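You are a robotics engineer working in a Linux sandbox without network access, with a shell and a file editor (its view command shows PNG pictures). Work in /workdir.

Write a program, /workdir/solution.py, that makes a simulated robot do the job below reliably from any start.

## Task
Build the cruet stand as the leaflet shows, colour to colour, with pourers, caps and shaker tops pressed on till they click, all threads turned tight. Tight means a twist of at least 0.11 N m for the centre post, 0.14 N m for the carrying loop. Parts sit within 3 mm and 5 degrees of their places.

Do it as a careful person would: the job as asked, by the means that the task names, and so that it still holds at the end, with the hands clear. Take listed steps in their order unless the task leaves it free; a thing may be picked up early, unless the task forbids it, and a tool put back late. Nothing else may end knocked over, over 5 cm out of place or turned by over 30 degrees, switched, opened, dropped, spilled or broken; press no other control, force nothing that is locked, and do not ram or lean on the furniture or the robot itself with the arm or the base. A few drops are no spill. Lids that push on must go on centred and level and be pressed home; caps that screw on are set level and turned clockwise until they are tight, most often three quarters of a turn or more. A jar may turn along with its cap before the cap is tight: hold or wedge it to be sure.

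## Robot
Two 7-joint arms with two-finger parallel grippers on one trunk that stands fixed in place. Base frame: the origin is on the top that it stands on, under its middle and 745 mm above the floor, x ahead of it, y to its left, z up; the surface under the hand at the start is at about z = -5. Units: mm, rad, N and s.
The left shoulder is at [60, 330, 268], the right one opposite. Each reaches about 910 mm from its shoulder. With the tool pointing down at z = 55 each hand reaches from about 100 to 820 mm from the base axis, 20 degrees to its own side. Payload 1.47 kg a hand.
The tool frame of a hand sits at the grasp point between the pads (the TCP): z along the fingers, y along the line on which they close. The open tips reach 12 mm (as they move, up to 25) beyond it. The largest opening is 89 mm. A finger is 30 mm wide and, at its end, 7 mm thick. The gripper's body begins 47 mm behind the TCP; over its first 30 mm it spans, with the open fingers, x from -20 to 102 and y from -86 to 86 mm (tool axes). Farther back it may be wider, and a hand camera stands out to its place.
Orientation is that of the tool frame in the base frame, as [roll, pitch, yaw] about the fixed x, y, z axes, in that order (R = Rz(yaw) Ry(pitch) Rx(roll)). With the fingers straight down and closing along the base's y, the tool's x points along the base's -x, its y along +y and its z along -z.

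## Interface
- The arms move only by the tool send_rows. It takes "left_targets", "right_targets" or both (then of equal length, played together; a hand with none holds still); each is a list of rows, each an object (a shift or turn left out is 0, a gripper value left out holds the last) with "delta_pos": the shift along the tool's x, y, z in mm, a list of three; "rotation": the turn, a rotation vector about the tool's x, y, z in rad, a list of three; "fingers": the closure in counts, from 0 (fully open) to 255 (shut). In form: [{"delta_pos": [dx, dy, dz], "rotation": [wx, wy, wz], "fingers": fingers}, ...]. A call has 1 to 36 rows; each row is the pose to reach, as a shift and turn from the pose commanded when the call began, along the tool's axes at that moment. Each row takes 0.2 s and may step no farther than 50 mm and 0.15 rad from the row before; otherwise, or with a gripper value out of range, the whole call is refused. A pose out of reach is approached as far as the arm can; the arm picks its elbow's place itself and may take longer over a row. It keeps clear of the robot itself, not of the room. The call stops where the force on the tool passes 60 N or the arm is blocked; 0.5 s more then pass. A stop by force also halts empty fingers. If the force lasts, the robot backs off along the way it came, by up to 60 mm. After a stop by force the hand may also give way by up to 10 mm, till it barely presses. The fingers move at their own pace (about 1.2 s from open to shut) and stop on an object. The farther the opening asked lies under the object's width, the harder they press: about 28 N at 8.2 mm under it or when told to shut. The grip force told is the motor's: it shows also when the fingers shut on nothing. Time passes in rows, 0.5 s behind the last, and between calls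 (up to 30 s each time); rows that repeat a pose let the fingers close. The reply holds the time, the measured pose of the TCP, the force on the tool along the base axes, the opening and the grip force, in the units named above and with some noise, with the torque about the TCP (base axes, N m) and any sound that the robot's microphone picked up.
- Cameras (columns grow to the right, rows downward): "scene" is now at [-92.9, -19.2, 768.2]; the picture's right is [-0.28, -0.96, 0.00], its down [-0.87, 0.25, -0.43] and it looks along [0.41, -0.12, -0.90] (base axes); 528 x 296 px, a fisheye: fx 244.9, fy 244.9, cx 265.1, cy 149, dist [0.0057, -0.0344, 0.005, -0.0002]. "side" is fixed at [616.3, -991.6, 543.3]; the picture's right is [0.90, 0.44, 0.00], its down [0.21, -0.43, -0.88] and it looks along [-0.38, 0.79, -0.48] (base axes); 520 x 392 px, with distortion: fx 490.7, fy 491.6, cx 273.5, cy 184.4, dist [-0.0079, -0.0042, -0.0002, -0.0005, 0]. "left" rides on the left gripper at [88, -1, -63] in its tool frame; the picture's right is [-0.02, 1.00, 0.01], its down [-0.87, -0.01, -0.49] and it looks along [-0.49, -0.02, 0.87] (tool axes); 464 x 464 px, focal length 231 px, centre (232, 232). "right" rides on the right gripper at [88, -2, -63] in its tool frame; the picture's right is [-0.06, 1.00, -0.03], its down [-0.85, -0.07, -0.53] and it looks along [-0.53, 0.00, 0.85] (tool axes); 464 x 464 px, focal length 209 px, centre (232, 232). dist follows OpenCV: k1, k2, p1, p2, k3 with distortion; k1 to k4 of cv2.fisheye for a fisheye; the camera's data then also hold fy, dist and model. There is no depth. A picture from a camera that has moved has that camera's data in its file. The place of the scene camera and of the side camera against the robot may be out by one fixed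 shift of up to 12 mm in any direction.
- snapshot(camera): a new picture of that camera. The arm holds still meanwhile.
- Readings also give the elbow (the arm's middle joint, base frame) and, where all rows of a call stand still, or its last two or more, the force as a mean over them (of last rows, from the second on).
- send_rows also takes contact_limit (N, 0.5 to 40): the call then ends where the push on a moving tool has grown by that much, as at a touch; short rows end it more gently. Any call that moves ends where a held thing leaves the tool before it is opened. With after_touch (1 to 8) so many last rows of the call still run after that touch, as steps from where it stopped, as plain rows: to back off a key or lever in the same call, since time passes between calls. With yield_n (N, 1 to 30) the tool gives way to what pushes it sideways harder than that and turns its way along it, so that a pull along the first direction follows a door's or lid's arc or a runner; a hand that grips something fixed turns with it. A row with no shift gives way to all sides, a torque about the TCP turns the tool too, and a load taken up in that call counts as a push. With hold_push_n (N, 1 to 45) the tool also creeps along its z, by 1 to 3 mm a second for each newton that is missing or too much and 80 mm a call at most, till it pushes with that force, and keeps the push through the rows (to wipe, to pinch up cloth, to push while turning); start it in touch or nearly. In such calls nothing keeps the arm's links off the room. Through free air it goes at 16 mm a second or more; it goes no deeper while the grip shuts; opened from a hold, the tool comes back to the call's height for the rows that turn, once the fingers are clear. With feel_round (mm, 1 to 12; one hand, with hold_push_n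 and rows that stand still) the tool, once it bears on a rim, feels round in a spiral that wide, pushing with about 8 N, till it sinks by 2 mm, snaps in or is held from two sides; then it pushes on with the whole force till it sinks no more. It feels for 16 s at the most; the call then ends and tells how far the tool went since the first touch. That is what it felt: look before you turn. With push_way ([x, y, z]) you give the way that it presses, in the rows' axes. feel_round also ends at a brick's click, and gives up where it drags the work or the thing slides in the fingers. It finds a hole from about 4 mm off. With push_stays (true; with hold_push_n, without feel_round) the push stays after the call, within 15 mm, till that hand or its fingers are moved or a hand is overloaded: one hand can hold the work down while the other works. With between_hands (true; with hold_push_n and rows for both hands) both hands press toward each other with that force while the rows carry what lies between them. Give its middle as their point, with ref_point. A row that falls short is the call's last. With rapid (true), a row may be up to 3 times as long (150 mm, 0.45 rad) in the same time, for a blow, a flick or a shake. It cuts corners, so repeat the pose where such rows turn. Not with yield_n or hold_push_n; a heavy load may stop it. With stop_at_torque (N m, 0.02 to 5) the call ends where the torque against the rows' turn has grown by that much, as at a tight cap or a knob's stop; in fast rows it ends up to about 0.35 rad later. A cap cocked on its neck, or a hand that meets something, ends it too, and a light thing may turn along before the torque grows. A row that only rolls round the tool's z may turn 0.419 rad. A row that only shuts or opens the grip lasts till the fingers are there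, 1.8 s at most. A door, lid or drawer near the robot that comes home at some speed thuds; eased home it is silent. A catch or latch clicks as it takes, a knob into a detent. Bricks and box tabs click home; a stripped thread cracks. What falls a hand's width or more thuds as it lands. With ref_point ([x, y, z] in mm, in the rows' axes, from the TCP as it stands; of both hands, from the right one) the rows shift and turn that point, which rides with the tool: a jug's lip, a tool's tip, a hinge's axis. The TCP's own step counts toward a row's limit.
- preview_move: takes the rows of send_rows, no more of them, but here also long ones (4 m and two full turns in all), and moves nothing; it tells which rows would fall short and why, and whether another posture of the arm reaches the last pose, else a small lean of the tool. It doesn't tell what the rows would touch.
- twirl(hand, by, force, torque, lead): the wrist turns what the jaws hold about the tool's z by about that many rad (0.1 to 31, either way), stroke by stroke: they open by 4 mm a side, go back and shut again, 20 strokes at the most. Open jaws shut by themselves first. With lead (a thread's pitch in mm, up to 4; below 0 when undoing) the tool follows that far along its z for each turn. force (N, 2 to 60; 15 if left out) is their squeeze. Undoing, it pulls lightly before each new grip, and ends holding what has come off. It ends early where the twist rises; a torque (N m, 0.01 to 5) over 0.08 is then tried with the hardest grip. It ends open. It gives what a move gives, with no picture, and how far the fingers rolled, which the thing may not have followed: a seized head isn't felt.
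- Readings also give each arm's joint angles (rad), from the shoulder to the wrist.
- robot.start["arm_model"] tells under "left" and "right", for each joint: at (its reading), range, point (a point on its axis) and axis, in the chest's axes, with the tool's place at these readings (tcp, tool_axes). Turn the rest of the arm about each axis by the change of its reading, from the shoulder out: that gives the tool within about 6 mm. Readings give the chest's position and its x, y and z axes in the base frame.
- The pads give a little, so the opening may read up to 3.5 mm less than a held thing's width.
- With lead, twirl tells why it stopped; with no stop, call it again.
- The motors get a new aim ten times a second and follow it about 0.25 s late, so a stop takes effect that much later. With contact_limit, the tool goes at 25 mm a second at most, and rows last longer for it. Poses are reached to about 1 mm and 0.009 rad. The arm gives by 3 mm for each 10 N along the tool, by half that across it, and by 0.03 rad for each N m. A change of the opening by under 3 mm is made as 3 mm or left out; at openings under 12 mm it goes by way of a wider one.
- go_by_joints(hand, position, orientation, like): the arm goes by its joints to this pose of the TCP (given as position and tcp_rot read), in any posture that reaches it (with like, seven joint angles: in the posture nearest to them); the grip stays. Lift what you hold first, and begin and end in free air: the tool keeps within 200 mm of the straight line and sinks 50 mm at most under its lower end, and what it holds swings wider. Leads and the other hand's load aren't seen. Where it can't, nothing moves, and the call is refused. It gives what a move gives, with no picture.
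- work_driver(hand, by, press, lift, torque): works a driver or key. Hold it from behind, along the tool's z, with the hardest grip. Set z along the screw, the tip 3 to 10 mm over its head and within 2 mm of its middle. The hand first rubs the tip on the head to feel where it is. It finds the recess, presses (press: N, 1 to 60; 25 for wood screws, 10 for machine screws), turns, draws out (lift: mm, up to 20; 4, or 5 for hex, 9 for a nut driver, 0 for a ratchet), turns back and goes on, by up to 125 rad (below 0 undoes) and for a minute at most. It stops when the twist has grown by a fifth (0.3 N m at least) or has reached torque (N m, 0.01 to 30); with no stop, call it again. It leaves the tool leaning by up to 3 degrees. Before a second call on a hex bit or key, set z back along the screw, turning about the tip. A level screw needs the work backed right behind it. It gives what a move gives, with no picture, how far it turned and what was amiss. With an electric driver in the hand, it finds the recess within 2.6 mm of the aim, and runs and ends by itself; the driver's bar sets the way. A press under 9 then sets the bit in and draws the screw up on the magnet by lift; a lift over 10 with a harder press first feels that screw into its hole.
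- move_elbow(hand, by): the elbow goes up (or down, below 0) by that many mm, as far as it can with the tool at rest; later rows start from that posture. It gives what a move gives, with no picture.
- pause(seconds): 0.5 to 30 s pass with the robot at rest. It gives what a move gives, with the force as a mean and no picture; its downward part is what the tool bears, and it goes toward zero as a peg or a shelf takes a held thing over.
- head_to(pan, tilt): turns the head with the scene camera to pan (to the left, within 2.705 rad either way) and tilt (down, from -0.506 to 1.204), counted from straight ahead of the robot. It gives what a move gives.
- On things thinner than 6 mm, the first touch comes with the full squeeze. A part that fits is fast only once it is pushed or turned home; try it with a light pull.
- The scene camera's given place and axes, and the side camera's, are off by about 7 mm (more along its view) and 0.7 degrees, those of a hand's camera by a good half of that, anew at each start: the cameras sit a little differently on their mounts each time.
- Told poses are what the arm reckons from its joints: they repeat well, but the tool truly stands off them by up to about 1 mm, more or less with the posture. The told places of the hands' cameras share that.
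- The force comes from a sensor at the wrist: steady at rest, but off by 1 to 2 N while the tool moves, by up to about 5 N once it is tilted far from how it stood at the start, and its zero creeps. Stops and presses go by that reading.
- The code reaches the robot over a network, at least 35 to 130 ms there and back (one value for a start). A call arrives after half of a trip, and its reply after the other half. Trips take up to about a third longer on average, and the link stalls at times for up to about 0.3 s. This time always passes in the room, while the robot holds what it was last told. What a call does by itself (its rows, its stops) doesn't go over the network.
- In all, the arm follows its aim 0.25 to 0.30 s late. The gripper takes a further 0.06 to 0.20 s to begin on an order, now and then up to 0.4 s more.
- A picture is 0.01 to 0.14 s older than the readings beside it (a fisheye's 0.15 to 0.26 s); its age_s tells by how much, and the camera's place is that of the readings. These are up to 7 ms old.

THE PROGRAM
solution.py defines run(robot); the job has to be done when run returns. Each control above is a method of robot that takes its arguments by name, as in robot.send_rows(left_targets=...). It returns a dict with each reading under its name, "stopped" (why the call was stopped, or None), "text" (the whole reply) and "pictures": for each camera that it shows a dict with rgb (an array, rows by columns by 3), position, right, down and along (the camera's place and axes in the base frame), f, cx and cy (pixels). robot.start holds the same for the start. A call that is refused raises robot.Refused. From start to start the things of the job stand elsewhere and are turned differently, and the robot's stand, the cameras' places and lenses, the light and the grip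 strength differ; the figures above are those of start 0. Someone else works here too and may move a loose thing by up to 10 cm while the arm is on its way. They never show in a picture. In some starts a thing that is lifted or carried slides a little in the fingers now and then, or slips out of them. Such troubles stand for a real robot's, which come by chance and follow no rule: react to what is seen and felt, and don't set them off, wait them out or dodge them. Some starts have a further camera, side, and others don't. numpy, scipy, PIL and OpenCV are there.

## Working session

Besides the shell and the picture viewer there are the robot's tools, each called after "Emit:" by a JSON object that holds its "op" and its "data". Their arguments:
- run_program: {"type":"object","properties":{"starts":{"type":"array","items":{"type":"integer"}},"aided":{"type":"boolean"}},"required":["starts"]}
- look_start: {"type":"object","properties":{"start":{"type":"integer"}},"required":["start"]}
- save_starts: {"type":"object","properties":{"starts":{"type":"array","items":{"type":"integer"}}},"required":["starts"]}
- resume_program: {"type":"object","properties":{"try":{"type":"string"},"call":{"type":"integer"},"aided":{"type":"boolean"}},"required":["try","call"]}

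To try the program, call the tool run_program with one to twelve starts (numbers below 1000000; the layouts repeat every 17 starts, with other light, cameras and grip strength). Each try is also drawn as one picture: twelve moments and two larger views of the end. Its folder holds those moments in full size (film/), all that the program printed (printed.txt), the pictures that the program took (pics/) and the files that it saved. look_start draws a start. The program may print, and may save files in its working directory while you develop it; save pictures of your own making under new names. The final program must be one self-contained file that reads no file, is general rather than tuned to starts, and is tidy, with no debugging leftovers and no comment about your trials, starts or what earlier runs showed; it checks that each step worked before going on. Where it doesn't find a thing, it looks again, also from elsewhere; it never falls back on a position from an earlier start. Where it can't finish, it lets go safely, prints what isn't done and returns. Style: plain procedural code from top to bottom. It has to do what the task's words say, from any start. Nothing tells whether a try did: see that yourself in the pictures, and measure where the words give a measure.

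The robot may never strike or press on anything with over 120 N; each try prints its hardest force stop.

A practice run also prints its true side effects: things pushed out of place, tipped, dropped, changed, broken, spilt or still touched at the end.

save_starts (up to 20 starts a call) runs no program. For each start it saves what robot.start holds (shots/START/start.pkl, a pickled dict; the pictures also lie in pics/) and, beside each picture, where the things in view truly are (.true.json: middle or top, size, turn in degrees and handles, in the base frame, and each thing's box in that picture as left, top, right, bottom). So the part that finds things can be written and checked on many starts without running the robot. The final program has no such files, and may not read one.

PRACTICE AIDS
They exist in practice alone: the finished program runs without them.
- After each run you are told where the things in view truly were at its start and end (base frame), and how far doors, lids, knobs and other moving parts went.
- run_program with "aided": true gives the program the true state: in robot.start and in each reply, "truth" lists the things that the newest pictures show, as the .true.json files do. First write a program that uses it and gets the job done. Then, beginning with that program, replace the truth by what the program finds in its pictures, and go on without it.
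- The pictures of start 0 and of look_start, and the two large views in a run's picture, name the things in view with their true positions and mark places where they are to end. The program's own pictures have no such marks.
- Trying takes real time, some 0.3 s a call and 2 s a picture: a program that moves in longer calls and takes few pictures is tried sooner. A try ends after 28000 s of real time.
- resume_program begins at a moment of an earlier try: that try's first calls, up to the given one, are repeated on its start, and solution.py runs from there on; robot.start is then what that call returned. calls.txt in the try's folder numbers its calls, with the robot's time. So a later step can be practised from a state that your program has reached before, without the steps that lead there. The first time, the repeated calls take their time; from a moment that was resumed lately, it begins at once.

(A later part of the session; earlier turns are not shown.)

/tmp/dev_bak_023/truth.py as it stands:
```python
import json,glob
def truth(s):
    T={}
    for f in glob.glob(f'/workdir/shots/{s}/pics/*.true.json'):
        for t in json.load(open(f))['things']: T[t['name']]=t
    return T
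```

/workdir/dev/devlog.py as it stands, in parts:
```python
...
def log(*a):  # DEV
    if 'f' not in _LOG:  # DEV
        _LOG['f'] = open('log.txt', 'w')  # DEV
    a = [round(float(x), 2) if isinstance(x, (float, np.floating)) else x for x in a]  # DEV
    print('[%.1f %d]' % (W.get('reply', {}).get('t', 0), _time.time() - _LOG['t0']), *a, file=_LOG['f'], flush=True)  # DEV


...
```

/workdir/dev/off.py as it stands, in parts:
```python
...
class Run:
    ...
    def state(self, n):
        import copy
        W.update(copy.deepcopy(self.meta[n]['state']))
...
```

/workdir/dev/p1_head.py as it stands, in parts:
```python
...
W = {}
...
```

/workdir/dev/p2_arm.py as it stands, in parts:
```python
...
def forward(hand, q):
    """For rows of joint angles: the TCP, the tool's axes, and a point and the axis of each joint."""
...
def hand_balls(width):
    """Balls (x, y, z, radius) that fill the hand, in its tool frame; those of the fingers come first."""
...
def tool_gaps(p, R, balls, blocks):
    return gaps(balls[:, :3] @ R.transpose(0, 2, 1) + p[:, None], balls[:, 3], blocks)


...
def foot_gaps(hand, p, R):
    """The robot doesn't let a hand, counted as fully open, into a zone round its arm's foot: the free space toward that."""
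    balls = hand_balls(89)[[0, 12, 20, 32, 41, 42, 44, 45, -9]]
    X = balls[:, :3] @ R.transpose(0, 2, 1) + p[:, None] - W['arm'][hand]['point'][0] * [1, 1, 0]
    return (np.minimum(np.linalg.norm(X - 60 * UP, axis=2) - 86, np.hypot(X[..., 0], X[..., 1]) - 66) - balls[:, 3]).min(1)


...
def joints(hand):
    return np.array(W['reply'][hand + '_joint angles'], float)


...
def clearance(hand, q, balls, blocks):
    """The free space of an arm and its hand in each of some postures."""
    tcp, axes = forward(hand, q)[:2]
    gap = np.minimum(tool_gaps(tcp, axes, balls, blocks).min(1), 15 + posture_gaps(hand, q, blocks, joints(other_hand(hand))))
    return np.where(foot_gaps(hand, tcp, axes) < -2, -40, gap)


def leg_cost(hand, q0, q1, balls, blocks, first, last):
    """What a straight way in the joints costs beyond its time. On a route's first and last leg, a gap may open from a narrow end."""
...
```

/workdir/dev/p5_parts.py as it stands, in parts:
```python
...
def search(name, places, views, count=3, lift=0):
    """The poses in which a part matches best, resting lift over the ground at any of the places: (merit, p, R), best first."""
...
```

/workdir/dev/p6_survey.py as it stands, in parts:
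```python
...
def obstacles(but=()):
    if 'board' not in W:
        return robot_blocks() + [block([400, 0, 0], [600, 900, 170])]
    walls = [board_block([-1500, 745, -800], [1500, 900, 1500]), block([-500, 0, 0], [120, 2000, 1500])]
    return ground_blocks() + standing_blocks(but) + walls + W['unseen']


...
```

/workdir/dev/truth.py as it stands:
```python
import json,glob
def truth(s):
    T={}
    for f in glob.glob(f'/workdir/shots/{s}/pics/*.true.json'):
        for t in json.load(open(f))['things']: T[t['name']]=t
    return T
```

```bash
cd /workdir/runs; grep -n "base \|calibrated\|== \(post\|plate\)" 030_start70/log.txt | head -16 | cut -c1-150; grep -n "base \|calibrated\|== \(post\|plate\)" 030_start59/log.txt | head -10| cut -c1-150; awk '/== post 1/,/== post 2/' 030_start70/log.txt | cut -c1-190 | sed 's/  */ /g' | head -50
```

```text
5:[10.6 7] base 3.43 [356. 144.  18.]
27:[43.9 38] calibrated [355.81 142.02  20.33] -6.87 0.71 [-6.95  2.92 -4.66 -0.09  0.02 -1.16] [ 1.99  2.24  1.57  0.87 -0.06 -1.27]
45:[65.9 64] calibrated [355.8  142.02  20.39] [-5.79  2.86 -4.72 -0.17 -0.87 -1.2 ] [ 1.27  2.25  1.59  0.88  0.29 -0.59]
79:[111.0 345] calibrated [355.73 141.99  20.62] [-6.23  2.97 -5.   -0.17 -0.61 -1.02] [ 1.41  2.37  1.24  0.88  0.23 -0.65]
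80:[111.0 345] == post 0
176:[253.5 503] base 0.88 [ 0.29 -0.11 -0.41] -7.09
178:[253.5 503] == post 1
231:[300.6 554] base 0.88 [ 0.31  0.2  -0.23] -7.13
233:[300.6 554] == post 2
286:[347.3 607] base 0.88 [ 0.54  0.01 -0.21] -7.26
288:[347.3 607] == post 3
325:[385.5 646] base 0.88 [-0.09  0.11 -0.3 ] -7.27
327:[385.5 646] == plate 0
363:[427.8 693] base 0.54 [ 0.53 -0.51 -0.4 ] -7.12
400:[466.2 733] base 0.57 [-0.41  0.75 -0.5 ] -7.22
530:[586.3 904] base 0.62 [ 1.29 -5.32 -0.55] -11.78
5:[7.5 5] base 3.3 [ 272. -176.   18.]
28:[39.2 36] calibrated [ 270.81 -183.64   25.06] 1.9 0.6 [-0.57  3.35 -1.    1.06  0.71  0.19] [-0.92  1.3   2.28  1.38  1.5   1.53]
46:[60.7 61] calibrated [ 270.8  -183.63   24.78] [ 0.02  3.66 -1.06  1.45  0.43 -1.04] [-0.81  0.79  2.36  1.04  1.55  0.54]
82:[108.0 340] calibrated [ 270.72 -183.58   25.42] [-0.24  3.69 -1.9   1.27  0.71 -0.97] [-0.95  0.85  1.9   0.93  1.64  0.47]
83:[108.0 340] == post 0
181:[253.2 503] base 0.88 [ 1.    0.39 -0.38] 2.08
183:[253.2 503] == post 1
219:[294.6 540] base 0.85 [ 0.31 -0.06 -0.18] 2.01
221:[294.6 540] == plate 0
258:[341.2 589] base 0.53 [-0.09  0.01 -0.41] 2.26
[253.5 503] == post 1
[255.9 504] . left [397.7 166.4 162.4] e [-0.22 0.05 -0.23] F [0.2 0.1 0.5] T [ 0.01 -0.01 -0.01] w 29.6 0.0
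[257.5 506] . left [377. 153.5 260.1] e [-0. 0.07 0.1 ] F [-0.2 0. 0.4] T [ 0. -0.03 0. ] w 29.6 0.0
[258.7 506] . left [356. 142.2 158.5] e [-0.12 0.19 -0.64] F [0.1 0. 0.6] T [ 0. 0. -0.01] w 29.6 0.0
[260.7 508] . left [356.4 141.8 124.2] e [ 0.28 -0.21 0.06] F [-0.1 0. 0.7] T [-0.01 -0.03 -0.01] w 29.6 0.0
[261.6 508] . left [356.3 141.9 124. ] e [-0.1 0.1 -0.2] F [0. 0.1 0.3] T [-0.01 -0.01 0. ] w 29.6 0.0
[263.4 510] . left [356.3 141.7 124. ] e [-0.1 -0.1 -0.2] F [ 0.1 -1. 0.4] T [ 0.01 0.03 -0.01] w 12.0 28.2
[264.3 511] . left [356.3 141.7 124. ] e None F [-0.2 -0.4 0.7] T [ 0.04 0.01 -0.06] w 12.0 28.0 stopped in row 2 (left hand): the torque grew by the amount asked; the commanded pose is
[265.6 512] . left [356.4 141.6 124. ] e [ 0.1 -0.1 0. ] F [0. 0. 0.2] T [ 0.01 -0.01 -0.01] w 30.0 0.0
[266.4 513] . left [356.1 141.9 127.3] e [-0.2 0.2 0.3] F [-0.1 0. 0.2] T [ 0. -0.02 0. ] w 30.0 0.1
[267.9 514] . left [356.3 142.3 197.2] e [-0.01 0.56 0.2 ] F [-0.3 0.2 0. ] T [-0.02 -0.05 -0.01] w 30.0 0.2
[269.3 515] . left [356.2 141.8 197.1] e [-0.11 0.06 0.1 ] F [-0.1 0. -0.1] T [ 0. -0.02 -0.01] w 32.8 0.1
[271.2 517] . left [380.8 51.2 169.2] e [ 0.57 -0.32 0.15] F [-0.2 0.1 0.1] T [-0.04 -0.03 -0.01] w 32.8 0.2
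[272.4 518] . left [363.9 113.2 79.6] e [ 0.21 -0.06 0.07] F [ 0.1 -0.3 0.1] T [ 0.03 -0.01 0. ] w 32.8 0.0
[274.5 519] . left [358.2 133.2 50.8] e [-0.23 0.3 -0.24] F [0.1 0. 0.4] T [-0.03 0. 0.01] w 32.8 0.0
[276.1 521] . left [358.6 132.5 51.4] e [ 0.17 -0.4 0.36] F [ 0.4 -1.5 2.6] T [-0.1 -0.02 -0.01] w 18.0 28.0
[277.2 523] . left [358.4 132. 51.3] e None F [-2.3 0.1 14.5] T [-0.08 0.06 0.19] w 18.0 27.7
[277.2 523] twist 0.16
[278.2 524] . left [357.8 131.3 51.4] e None F [-2.5 -0.4 14.9] T [0. 0.06 0. ] w 18.0 27.7
[278.2 524] twist -0.03
[279.2 526] . left [357.3 130.9 51.3] e None F [-0.9 -0.9 13.5] T [0.02 0.05 0.1 ] w 17.6 28.0
[279.2 526] twist 0.08
[280.3 527] . left [356.8 130.5 51.3] e None F [-2.3 -1.8 13.1] T [-0.01 0.08 0.17] w 17.6 28.2
[280.3 527] twist 0.14
[281.3 529] . left [356.4 130.3 51.1] e None F [-3.4 -1.2 16. ] T [0.04 0.1 0.21] w 17.6 27.5
[281.3 529] twist 0.17
[282.4 530] . left [355.9 130. 50.9] e None F [-3.5 -1.5 16.3] T [0.08 0.1 0.24] w 18.0 28.3
[282.4 530] twist 0.2
[283.4 532] . left [355.4 130. 50.7] e None F [-4. -0.8 19.2] T [0.11 0.16 0.21] w 18.0 27.9
[283.4 532] twist 0.16
[284.5 533] . left [354.7 129.8 50.4] e None F [-3. -1.3 16.2] T [0.05 0.09 0.17] w 18.0 27.7
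[284.5 533] twist 0.13
[285.5 535] . left [354.3 129.7 50.1] e None F [-5.9 -1.2 19.8] T [0.08 0.09 0.17] w 18.0 27.4
[285.5 535] twist 0.11
[286.6 536] . left [353.8 129.9 50. ] e None F [-5.1 -1.7 20. ] T [0.07 0.11 0.2 ] w 18.0 28.0
[286.6 536] twist 0.15
[287.6 538] . left [353.1 129.6 49.6] e None F [-5.2 -1.5 20.8] T [0.07 0.03 0.13] w 17.6 28.1
[287.6 538] twist 0.08
[288.6 539] . left [352.4 129.3 49.3] e None F [-6.2 -1. 23.9] T [0.1 0.04 0.24] w 17.6 27.5
[288.6 539] twist 0.18
[289.7 541] . left [351.6 129.5 49.2] e None F [-6. -1. 23.6] T [0.11 0.09 0.24] w 17.6 27.8
[289.7 541] twist 0.18
[290.7 543] . left [351.1 129.6 49.2] e None F [-8.3 -2. 24.3] T [0.12 0.03 0.27] w 18.0 27.8
[290.7 543] twist 0.2
[292.4 546] . left [350.9 129.7 49.2] e [-0.2 0.1 0. ] F [0. 0.4 0.1] T [-0.06 -0.02 -0.01] w 32.0 0.1
[293.2 547] . left [351.7 132.7 44. ] e [ 0.6 3.1 -8.2] F [-2.2 -0.1 5. ] T [-0.04 0.06 -0.03] w 32.4 0.9
[294.3 548] . left [341.6 112.5 75.1] e [ 0.23 3.93 -9.7 ] F [-0.3 0.3 0.1] T [-0.05 -0.04 -0.04] w 32.0 0.0
[295.4 549] . left [329. 85.6 116. ] e [-0.07 -0.65 0.25] F [ 0.3 0.2 -0.5] T [0.02 0.01 0.01] w 32.0 0.1
[296.7 550] . left [380.5 99.9 163.1] e [0.12 0.21 0.47] F [-0.3 0.5 0. ] T [-0.06 -0.05 0. ] w 32.0 0.0
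[298.6 551] . left [380.2 99.7 162.9] e [-0.18 0.01 0.27] F [-0.4 0.4 -0.2] T [-0.04 -0.05 -0.02] w 88.4 0.2
```

```bash
cd /workdir/dev; ./ls1 $(cd ../runs; ls -d 028* 030*) | grep "^#\| post \| loop " | sed 's/STOP(the torque[^)]*)/TQ/; s/M0.* \({stud\| p\)/\1/; s/ I0.*//; s/M0.*H[^ ]* //' | cut -c1-150 | paste -sd' ' | sed 's/ # /\n/g'
```

```text
# 028_start48 105 post 0: p1 TQ t.11 t.11 t.13 t.15 t.16 t.15 t.2 t.27 326 loop 0: {stud 7.9} p7 TQ t.13 t.16 t.18 t.2 t.26
028_start49 106 post 0: p2 TQ t.08 t.1 t.1 t.1 t.33 334 loop 0: {stud 6.7} p4 TQ t.11 t.1 t.3 t.34
028_start50 104 post 0: p3 TQ t.09 t.14 t.12 t.13 t.08 t.16 t.22 t.23 307 loop 0: {stud 6.4} p5 TQ t.11 t.12 t.15 t.19 t.24 t.26
028_start51 106 post 0: p3 TQ t.08 t.12 t.08 t.07 t.05 t.34 305 loop 0: {stud 6.4} p5 TQ t.11 t.11 t.26 t.32
028_start52 107 post 0: p34 STOP(the held thing left the tool) 144 post 1: A p9 p9 p9 p9 p9 p9 p3 TQ t.13 t.12 t.12 t.17 t.14 t.2 t.25 442 loop 0: {stud 6.4} p5 TQ t.13 t.17 t.22 t.25
028_start53 109 post 0: p3 TQ t.08 t.08 t.11 t.12 t.28 322 loop 0: {stud 6.9} p5 TQ t.08 t.09 t.17 t.28
028_start54 104 post 0: p3 TQ t.07 t.05 t.08 t.09 t.12 t.08 t.18 t.22 313 loop 0: {stud 7.0} p6 TQ t.14 t.2 t.26
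028_start55 106 post 0: p3 TQ t.11 t.1 t.12 t.1 t.23 t.27 319 loop 0: {stud 9.0} p7 TQ t.1 t.13 t.15 t.19 t.24 t.26
028_start56 109 post 0: p3 TQ t.07 t.08 t.12 t.16 t.11 t.13 t.21 t.3 319 loop 0: {stud 7.0} p6 TQ t.14 t.13 t.22 t.26
028_start61 104 post 0: p3 TQ t.07 t.06 t.08 t.08 t.07 t.44 319 loop 0: {stud 7.0} p5 TQ t.12 t.19 t.22 t.27
028_start62 104 post 0: p4 TQ t.07 t.1 t.12 t.1 t.11 t.29 318 loop 0: {stud 7.0} p5 TQ t.13 t.17 t.2 t.24 t.27
028_start64 115 post 0: p3 TQ t.07 t.09 t.11 t.14 t.14 t.15 t.22 t.17 318 loop 0: {stud 7.0} p5 TQ t.15 t.16 t.22 t.25
030_start57 102 post 0: p4 TQ t.09 t.11 t.13 t.15 t.15 t.19 t.18 t.21 328 loop 0: {stud 7.5} p6 TQ t.17 t.19 t.23 t.27
030_start59 108 post 0: p3 TQ t.06 t.06 t.1 t.1 t.04 t.09 t.09 t.13 t.09 t.12 t.12 t.15 t.14 t.18 253 post 1: TQ t.18 t.19 t.14 t.11 t.17 t.23 382 loop 0: {stud 6.3} p5 TQ t.16 t.16 t.32
030_start60 104 post 0: p3 TQ t.09 t.11 t.13 t.15 t.14 t.16 t.15 t.04 t.14 t.17 t.23 326 loop 0: {stud 6.8} p6 TQ t.15 t.15 t.15 t.29
030_start63 101 post 0: p2 TQ t.08 t.09 t.12 t.08 t.09 t.23 t.16 330 loop 0: {stud 6.4} p5 TQ t.09 t.22 t.28
030_start65 112 post 0: p3 TQ t.07 t.09 t.1 t.12 t.12 t.14 t.16 t.28 333 loop 0: {stud 8.9} p7 TQ t.13 t.12 t.29 t.35
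030_start67 107 post 0: p3 TQ t.09 t.11 t.1 t.36 311 loop 0: {stud 7.7} p6 TQ t.08 t.09 t.28 t.3
030_start69 102 post 0: p2 TQ t.1 t.12 t.09 t.41 307 loop 0: {stud 5.3} p4 TQ t.06 t.13 t.17 t.21 t.24
030_start70 111 post 0: p4 TQ t.12 t.09 t.02 t.12 t.1 t.07 t.14 t.17 t.15 t.15 t.17 t.09 t.02 t.12 253 post 1: TQ t.16 t0.03 t.08 t.14 t.17 t.2 t.16 t.13 t.11 t.15 t.08 t.18 t.18 t.2 300 post 2: TQ t.11 t.14 t.22 t.16 t.19 t.17 t.11 t.11 t.12 t.14 t.13 t.19 t.15 t.11 347 post 3: TQ t.13 t.13 t.08 t.17 t.21 t.26 466 loop 0: {stud 6.5} p6 p9 p8 p8 p8 p8 p8 p8 p8 p8 p8 p9 p11 p9 p15 586 loop 1: {stud 7.1} p6 TQ t.12 t.12 t.14 t.26 t.33
030_start72 108 post 0: p3 TQ t.07 t.09 t.11 t.11 t.16 t.17 t.16 t.37 327 loop 0: {stud 7.6} p6 TQ t.16 t.16 t.23 t.34
030_start75 106 post 0: p3 TQ t.1 t.1 t.13 t.1 t.29 315 loop 0: {stud 7.8} p6 TQ t.1 t.1 t.26 t.28
030_start78 107 post 0: p3 TQ t.1 t.13 t.12 t.15 t.15 t.18 t.21 328 loop 0: {stud 7.4} p6 TQ t.16 t.16 t.16 t.33
030_start81 117 post 0: M0.53 <L,0,0.0,0.0,0.4,2.6> S0.5 H0.5/0.19 143 post 1: p3 TQ t.13 t.19 t.16 t.2 t.28 338 loop 0: {stud 5.8} p5 TQ t.12 t.12 t.25 t.29
```

```bash
cd /workdir/runs; for d in 027* 028* 030*; do grep -A14 "NOTE stud" $d/log.txt | grep "stud\|poke" | head -2 | awk '{printf "%s ", ($3=="NOTE")? $5 : $6}'; echo -n "| "; done; echo; awk '/== loop 0/,/== loop 1/' 030_start70/log.txt | cut -c1-150 | sed 's/  */ /g' | grep -B4 -A16 "NOTE stud"
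```

```text
6.3 5.49 | 6.4 4.58 | 6.4 4.74 | 7.0 5.38 | 6.6 5.16 | 7.4 5.59 | 7.0 5.52 | | 7.9 6.59 | 6.7 4.32 | 6.4 5.28 | 6.4 4.98 | 6.4 5.2 | 6.9 5.38 | 7.0 5.57 | 9.0 7.06 | 7.0 5.52 | 7.0 5.45 | 7.0 5.46 | 7.0 5.18 | 7.5 5.75 | 6.3 4.64 | 6.8 5.67 | 6.4 4.57 | 8.9 7.01 | 7.7 6.02 | 5.3 4.2 | 6.5 5.7 | 7.6 6.04 | 7.8 5.71 | 7.4 5.86 | 5.8 4.68 | 
[495.6 760] in hand loop 0.0 0.38
[496.6 761] . left [387.9 147.2 177.9] e [-0.06 0.57 -0.3 ] F [ 0.1 -0.3 0.3] T [ 0.04 -0.07 -0.05] w 26.0 28.1
[498.4 763] . left [388.1 146.4 168.7] e [ 0.14 -0.23 13. ] F [ 0. -0.4 0.4] T [ 0.05 -0.09 -0.05] w 26.0 27.4 stopped in row 6 (left hand): the
[499.5 764] . left [388.4 146.3 168.2] e [ 0.44 -0.33 12.5 ] F [-0.2 -0.3 0.2] T [ 0.03 -0.06 -0.04] w 26.0 27.8 stopped in row 3 (left hand): the
[499.5 764] NOTE stud 6.5
[500.3 765] . left [387.3 147.4 176.1] e [-0.66 0.77 -0.1 ] F [ 0. -0.1 -0.1] T [ 0.02 -0.03 -0.03] w 26.0 28.0
[501.2 766] . left [380.5 146.2 175.8] e [-0.52 0.51 -0.4 ] F [-0.1 -0.2 0.4] T [ 0.03 -0.11 -0.03] w 26.0 27.9
[502.8 769] . left [380.3 145.6 167.4] e [-0.72 -0.09 11.7 ] F [ 0. -0.8 1. ] T [ 0.07 -0.05 -0.08] w 26.0 27.7 stopped in row 5 (left hand): the
[503.9 771] . left [380.4 145.6 167.4] e [-0.62 -0.09 11.7 ] F [-0.2 -0.4 0.7] T [ 0.03 0.01 -0.03] w 26.0 28.5 stopped in row 2 (left hand): the
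[503.9 771] poke 0 0 5.7 [0. 0. 0.]
[504.9 772] . left [380.9 145.9 175.3] e [0.5 0.3 0.1] F [ 0.3 -0.3 0.2] T [ 0.03 -0.05 -0.05] w 25.6 28.2
[505.7 773] . left [382.9 146.8 175. ] e [-0.3 0.81 -0.2 ] F [ 0.1 -0.3 0.3] T [ 0.05 -0.07 -0.05] w 25.6 27.5
[507.0 775] . left [383. 146.6 170.9] e [-0.2 0.61 15.2 ] F [ 0. -0.3 0.8] T [ 0.05 -0.09 -0.05] w 25.6 27.8 stopped in row 3 (left hand): the
[508.1 777] . left [383. 146.5 170.6] e [-0.2 0.51 14.9 ] F [ 0. -0.1 0.2] T [ 0.03 -0.06 -0.02] w 25.6 27.6 stopped in row 2 (left hand): the
[508.1 777] poke -1 0 8.9 [0. 0. 0.]
[509.0 778] . left [383.1 146.8 176.2] e [0.1 0.3 0.6] F [-0.1 -0.3 0.1] T [ 0.04 -0.06 -0.05] w 25.6 27.8
[509.8 779] . left [379.7 145.4 175.5] e [ 0.86 0. -0.1 ] F [-0.3 -0.1 0. ] T [ 0.02 -0.06 -0.01] w 25.6 28.1
[511.3 781] . left [379.6 145.4 169.2] e [ 0.76 0. 13.5 ] F [0.1 0.1 0.7] T [ 0.07 -0.03 0. ] w 25.6 27.5 stopped in row 4 (left hand): the fo
[512.4 783] . left [379.6 145.4 169.2] e [ 0.76 0. 13.5 ] F [0. 0.2 1. ] T [ 0.06 -0.03 -0.01] w 25.6 28.1 stopped in row 2 (left hand): the fo
[512.4 783] poke 1 0 7.5 [0. 0. 0.]
[513.3 784] . left [378.6 145.6 171.4] e [-1. 0.2 -3.8] F [ 0. -0.3 -13.6] T [ 0.07 -0.36 -0.04] w 25.6 28.0
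```

```bash
cd /workdir/runs; awk '/== blue pourer 0/,/== blue pourer 2/' 030_start69/log.txt | cut -c1-190 | sed 's/  */ /g' | grep -v "grip blue" | awk '{ if ($3=="no") {n++; if (n>7) next}; print}' | head -60
```

```text
[855.2 1278] == blue pourer 0
[857.9 1281] . left [247.5 108.7 380.8] e [0.25 0.06 0.8 ] F [ 0.5 -0.2 0. ] T [0.02 0.09 0. ] w 88.8 0.1
[859.3 1282] . left [145.4 158.3 97.6] e [ 0.27 -0.43 0.45] F [-0.4 0.4 0. ] T [-0.07 -0.03 -0.02] w 88.8 0.0
[859.3 1282] snap 111 left
[862.8 1289] . left [100.8 248.2 197.5] e [-0.02 0.47 -0.15] F [-0.1 1.3 -0.5] T [-0.14 0.04 0.04] w 88.8 0.1
[865.9 1291] . left [ 34.5 167.6 198.8] e [-0.04 0.6 0.66] F [ 1.9 -1.3 0.3] T [0.1 0.23 0.15] w 88.8 0.1
[867.3 1292] . left [ 35.3 166.9 58.8] e [ 0.76 -0.1 0.66] F [ 1.6 -1.3 0.7] T [0.1 0.24 0.16] w 88.8 0.2
[867.3 1292] snap 112 left
[867.3 1293] measured blue pourer 0.0 0.51 0.0 [142.3 152.15 12.35] [-0.14 0.99 -0.06] [-0.09 -0.01 -0.19] [111, 112]
[874.5 1303] . left [ 35.2 166.9 58.9] e [ 0.66 -0.1 0.76] F [ 1.6 -1.2 0.6] T [0.08 0.23 0.14] w 50.9 0.0
[877.1 1306] . left [ 93.4 154.6 54.2] e [-0.05 -0.25 0.07] F [ 1.3 -1.1 1. ] T [0.03 0.25 0.18] w 50.9 0.1
[877.1 1306] snap 113 left
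[877.1 1306] still there blue pourer 0.5
[879.6 1308] . left [129.5 167.2 31.7] e [-0.17 0.78 -0.29] F [ 1.6 -1.1 0.6] T [0.05 0.23 0.2 ] w 50.9 0.1
[881.5 1310] . left [129.2 167.1 31.9] e [-0.47 0.68 -0.09] F [ 1.5 -0.9 1. ] T [0.04 0.23 0.18] w 39.6 27.2
[882.6 1311] . left [129.7 166.9 71.8] e [ 0.03 0.48 -0.19] F [ 1.5 -1.2 0.9] T [0.04 0.27 0.21] w 39.6 26.9
[882.6 1314] no route left [ 1.9 -0.02 0.15 2.85 -0.69 1.27 2.6 ] [ 0.56 0.34 0.1 2.1 -0.02 0.68 2.46]
[882.6 1317] no route left [ 1.9 -0.02 0.15 2.85 -0.69 1.27 2.6 ] [ 0.69 0.48 0.03 1.84 -0.17 1.02 2.62]
[882.6 1319] no route left [ 1.9 -0.02 0.15 2.85 -0.69 1.27 2.6 ] [ 0.8 0.68 -0.02 1.52 -0.24 1.37 2.68]
[882.6 1321] no route left [ 1.9 -0.02 0.15 2.85 -0.69 1.27 2.6 ] [ 0.88 0.95 -0.06 1.12 -0.3 1.75 2.68]
[895.1 1335] . left [129.6 166.4 31.9] e [-0.1 -0.5 33.3] F [ 1.1 -1.6 1.3] T [0.05 0.22 0.21] w 39.6 27.0 stopped in row 16 (left hand): the force on the tool changed by as much as was
[896.0 1336] . left [129.7 166.7 31.9] e [ 0. -0.2 33.3] F [ 1.1 -1.5 1.6] T [0.07 0.25 0.23] w 39.6 27.0 stopped in row 2 (left hand): the force on the tool changed by as much as was 
[897.2 1337] . left [129.7 166.7 31.8] e [ 0. 0. -0.1] F [ 1.3 -1.4 0.9] T [0.06 0.24 0.23] w 48.4 0.0
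[898.0 1338] . left [129.8 166.8 35.2] e [0.1 0.1 0.3] F [ 1.2 -1.4 0.6] T [0.08 0.2 0.23] w 48.4 0.1
[899.2 1339] . left [ 93. 154.9 57. ] e [-0.55 -0.23 -0.16] F [ 1.6 -0.9 0.7] T [0.03 0.24 0.16] w 48.4 0.2
[899.2 1339] == blue pourer 1
[899.2 1343] no route left [ 1.92 0.11 0.22 2.74 -0.63 1.28 2.66] [ 0.99 -0.25 0.09 2.71 0.04 1.23 0. ]
[899.2 1345] no route left [ 1.92 0.11 0.22 2.74 -0.63 1.28 2.66] [ 1.18 -0.28 0.11 2.74 -0.12 1.21 -0.21]
[899.2 1347] no route left [ 1.92 0.11 0.22 2.74 -0.63 1.28 2.66] [ 0.7 -0.6 0.42 2.92 0.25 1.15 -0.17]
[930.5 1410] . left [ 5.1 169.7 89.8] e [0.16 0.3 0.35] F [ 1.8 -1.1 0.5] T [0.08 0.25 0.13] w 48.4 0.0
[931.9 1411] . left [ 5.3 169.6 89.7] e [0.36 0.2 0.25] F [ 1.7 -1. 0.5] T [0.08 0.23 0.12] w 88.3 0.1
[931.9 1411] snap 114 left
[935.4 1415] . left [ 34.8 167.5 199.1] e [0.43 0.02 0.47] F [ 1.5 -1.6 0.7] T [0.11 0.25 0.19] w 88.3 0.0
[938.0 1418] . left [128.7 227.3 254.7] e [ 0.25 -0.08 0.55] F [ 0.5 1.3 -0.4] T [-0.18 0.11 0.07] w 88.3 0.2
[939.5 1419] . left [183.8 144.8 154.2] e [-0.19 0.57 0.05] F [0.4 0.9 0. ] T [-0.15 0.07 0.05] w 88.3 0.0
[939.5 1419] snap 115 left
[942.4 1422] . left [267.5 127.3 379.6] e [-0.05 -0.27 -0.4 ] F [ 0.6 0.3 -0.3] T [-0.05 0.1 0. ] w 88.3 0.0
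[946.5 1424] . left [208.1 287.2 159.4] e [-0.02 0.49 -0.05] F [ 1.9 0.3 -1.3] T [-0.19 0.24 -0.19] w 88.3 0.1
[947.6 1425] . left [207.9 286.7 89.2] e [-0.22 -0.01 -0.25] F [ 2.2 0.4 -1. ] T [-0.15 0.25 -0.21] w 88.3 0.1
[947.6 1426] snap 116 left
[947.6 1426] again blue pourer 0.4 0.36 [140.88 155.88 11.9 ]
[951.2 1430] . left [294.9 482.2 450.3] e [-0.2 0.29 0.3 ] F [ 0.7 0.4 -0.2] T [-0.08 0.12 0. ] w 88.3 0.0
[953.5 1432] . left [137.3 103.3 191.6] e [-0.69 -0.26 0.4 ] F [0.2 0.4 0.7] T [-0.1 0.05 0.01] w 88.3 0.0
[954.8 1432] . left [137.7 161.2 97.5] e [-0.29 0.15 0.08] F [-0.1 0.6 0.2] T [-0.09 0.01 0. ] w 88.3 0.0
[954.8 1433] snap 117 left
[958.5 1438] . left [131.7 175. 97.3] e [ 0.32 0.58 -0.32] F [ 0.1 0.8 -0.3] T [-0.11 0.05 0.04] w 88.3 0.0
[958.5 1438] snap 118 left
[958.5 1440] measured blue pourer 0.0 0.47 0.0 [140.52 155.63 11.29] [-0.13 0.99 0. ] [ 0.51 -0.1 -0.6 ] [117, 118]
[967.2 1451] . right [ 339.7 -329.8 449.5] e [-0.28 0.15 -0.5 ] F [0.5 0.1 0.1] T [-0.01 0.06 0.01] w 43.9 0.0
[968.5 1452] . left [164.2 156.2 200.7] e [-0.22 0.07 0.35] F [ 0. 0.4 -0.7] T [-0.05 0.05 0.01] w 88.3 0.0
[970.2 1453] . left [294.4 483. 450.7] e [-0.75 1.12 0.7 ] F [ 0.3 0. -0.2] T [ 0. 0.06 -0.01] w 88.3 0.1
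[971.8 1454] . right [141.3 168.2 281.7] e [-0.71 0.3 0.38] F [ 0.4 -0.1 0.2] T [0.04 0.04 0.03] w 43.9 0.0
[973.2 1455] . right [141.8 167.3 70.4] e [-0.21 -0.6 -0.92] F [ 1. -0.2 -0.3] T [0.04 0.15 0.04] w 43.9 0.1
[973.2 1456] snap 119 right
[973.2 1456] still there blue pourer 0.42
[975.7 1458] . right [138.3 174.8 28. ] e [0.14 0.29 0.01] F [ 0.9 -0.4 0.1] T [0.07 0.11 0.03] w 43.9 0.1
[977.1 1459] . right [138.3 174.7 28.1] e [0.14 0.19 0.11] F [ 0.7 -0.3 0.3] T [0.07 0.12 0.03] w 25.2 28.2
[978.0 1460] . right [137.4 174.1 68.3] e [-0.76 -0.41 0.31] F [ 0.8 0. -0.1] T [0.03 0.1 0.03] w 25.2 28.0
[980.5 1464] . right [294.3 128.5 380.2] e [ 0.78 -0.51 0.2 ] F [ 0.8 0.4 -0.2] T [-0.04 0.09 0.01] w 25.2 28.0
[982.8 1467] . right [466.3 5.7 67.3] e [-0.02 -0.05 -0.38] F [0.5 0. 0. ] T [0. 0.06 0. ] w 25.2 28.1
```

```bash
cd /workdir/dev; cat > d7.py <<'EOF'
from off import *
r=Run('030_start69'); r.state(113); hand='left'
q0=np.array([1.92,0.11,0.22,2.74,-0.63,1.28,2.66]); print(joints(hand))
blocks=obstacles(); balls=hand_balls(48.4)
T=[q0]+W['trail'][hand]
for a,b in zip(T,T[1:]):
    q=np.linspace(a,b,12); tcp,axes=forward(hand,q)[:2]
    print(b, tcp[-1]); print('  clr',clearance(hand,q,balls,blocks)); print('  tool',tool_gaps(tcp,axes,balls,blocks).min(1)); print('  foot',foot_gaps(hand,tcp,axes), leg_cost(hand,a,b,balls,blocks,a is q0,False))
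EOF
python d7.py
```

```text
[ 1.96  0.13  0.18  2.74 -0.64  1.27  2.67]
[ 1.05 -0.82  1.71  2.85  0.28  1.09  2.18] [ 35.52 167.19  59.03]
  clr [18.92 14.57 14.36 22.86 33.39 40.   40.   40.   40.   40.   38.4  32.51]
  tool [18.92 14.57 14.36 22.86 33.39 40.   40.   40.   40.   40.   38.4  32.51]
  foot [31.46 36.89 37.87 41.12 44.65 46.15 46.28 44.65 41.25 36.41 30.23 16.94] 3.897332070927814
[ 1.42 -1.    1.09  2.77  0.    1.51  1.98] [ 34.51 167.63 198.84]
  clr [32.51 34.96 40.   40.   40.   40.   40.   40.   40.   40.   40.   40.  ]
  tool [32.51 34.96 40.   40.   40.   40.   40.   40.   40.   40.   40.   40.  ]
  foot [16.94 23.15 29.91 37.12 41.81 43.58 43.74 43.21 41.98 40.04 37.36 33.96] 0.2837657692676254
[ 0.95 -0.89  0.1   2.81  0.05  1.76 -0.05] [100.6  248.71 197.21]
  clr [40.   39.9  34.07 30.25 25.13 17.39 13.56 17.93 19.05 14.26  9.49  4.75]
  tool [40.   39.9  34.07 30.25 25.13 17.39 13.56 17.93 26.51 22.46 18.38 14.09]
  foot [33.96 26.73 20.9  17.18 15.72 18.13 18.62 18.33 18.59 18.84 18.56 17.35] inf
[ 0.97 -0.25  0.12  2.71  0.05  1.23  0.  ] [145.47 158.38  97.82]
  clr [ 4.75 15.37 26.06 36.81 40.   40.   40.   40.   40.   40.   40.   38.49]
  tool [14.09 24.46 34.69 40.   40.   40.   40.   40.   40.   40.   40.   38.49]
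  foot [17.35 26.96 36.55 46.04 55.35 64.42 73.18 81.59 84.58 87.54 90.79 94.35] inf
[ 0.67 -0.62  0.13  2.15  0.07  1.61  0.54] [247.61 108.62 380.62]
  clr [38.49 40.   39.58 32.62 37.68 40.   40.   40.   40.   40.   40.   40.  ]
  tool [38.49 40.   39.58 32.62 37.68 40.   40.   40.   40.   40.   40.   40.  ]
  foot [ 94.35 116.02 137.57 156.85 168.24 177.46 184.45 189.16 191.56 191.31 183.45 173.29] 0.6354566052065952
[ 0.39 -0.26  0.04  2.25  0.3   1.37  0.87] [343.92 124.02 248.7 ]
  clr [40.   40.   40.   40.   40.   40.   40.   40.   40.   39.84 27.84 16.67]
  tool [40.   40.   40.   40.   40.   40.   40.   40.   40.   39.84 27.84 16.67]
  foot [173.29 179.14 184.52 189.43 193.9  197.94 201.58 204.82 207.7  210.22 212.41 214.29] 2.464966673366039
```

```bash
cd /workdir/runs; python - <<'EOF'
import re,glob,numpy as np
A=[]
for d in sorted(glob.glob('030*')):
    prev=None; laden=False
    for l in open(d+'/log.txt'):
        if '== green shaker' in l: laden=True
        m=re.search(r'\] plate (\S+) \[(.*?)\] (\S+)',l)
        if m:
            v=np.array(m[2].split(),float); a=float(m[3])
            if laden and prev is not None: A.append([float(m[1]),np.hypot(*(v[:2]-v0[:2])),abs(a-prev)])
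            if not laden: v0=v
            prev=a
A=np.array(A); print(len(A)); print(np.percentile(np.c_[A,A[:,1]+A[:,2]*1.05],[1,10,50,80,90,95,99],axis=0).round(2))
EOF
```

```text
254
[[0.28 0.1  0.   0.22]
 [0.39 0.35 0.02 0.43]
 [0.49 0.8  0.12 0.92]
 [0.58 1.32 0.25 1.53]
 [0.64 1.79 0.33 2.15]
 [0.68 2.32 0.62 3.1 ]
 [0.74 3.51 2.44 5.2 ]]
```

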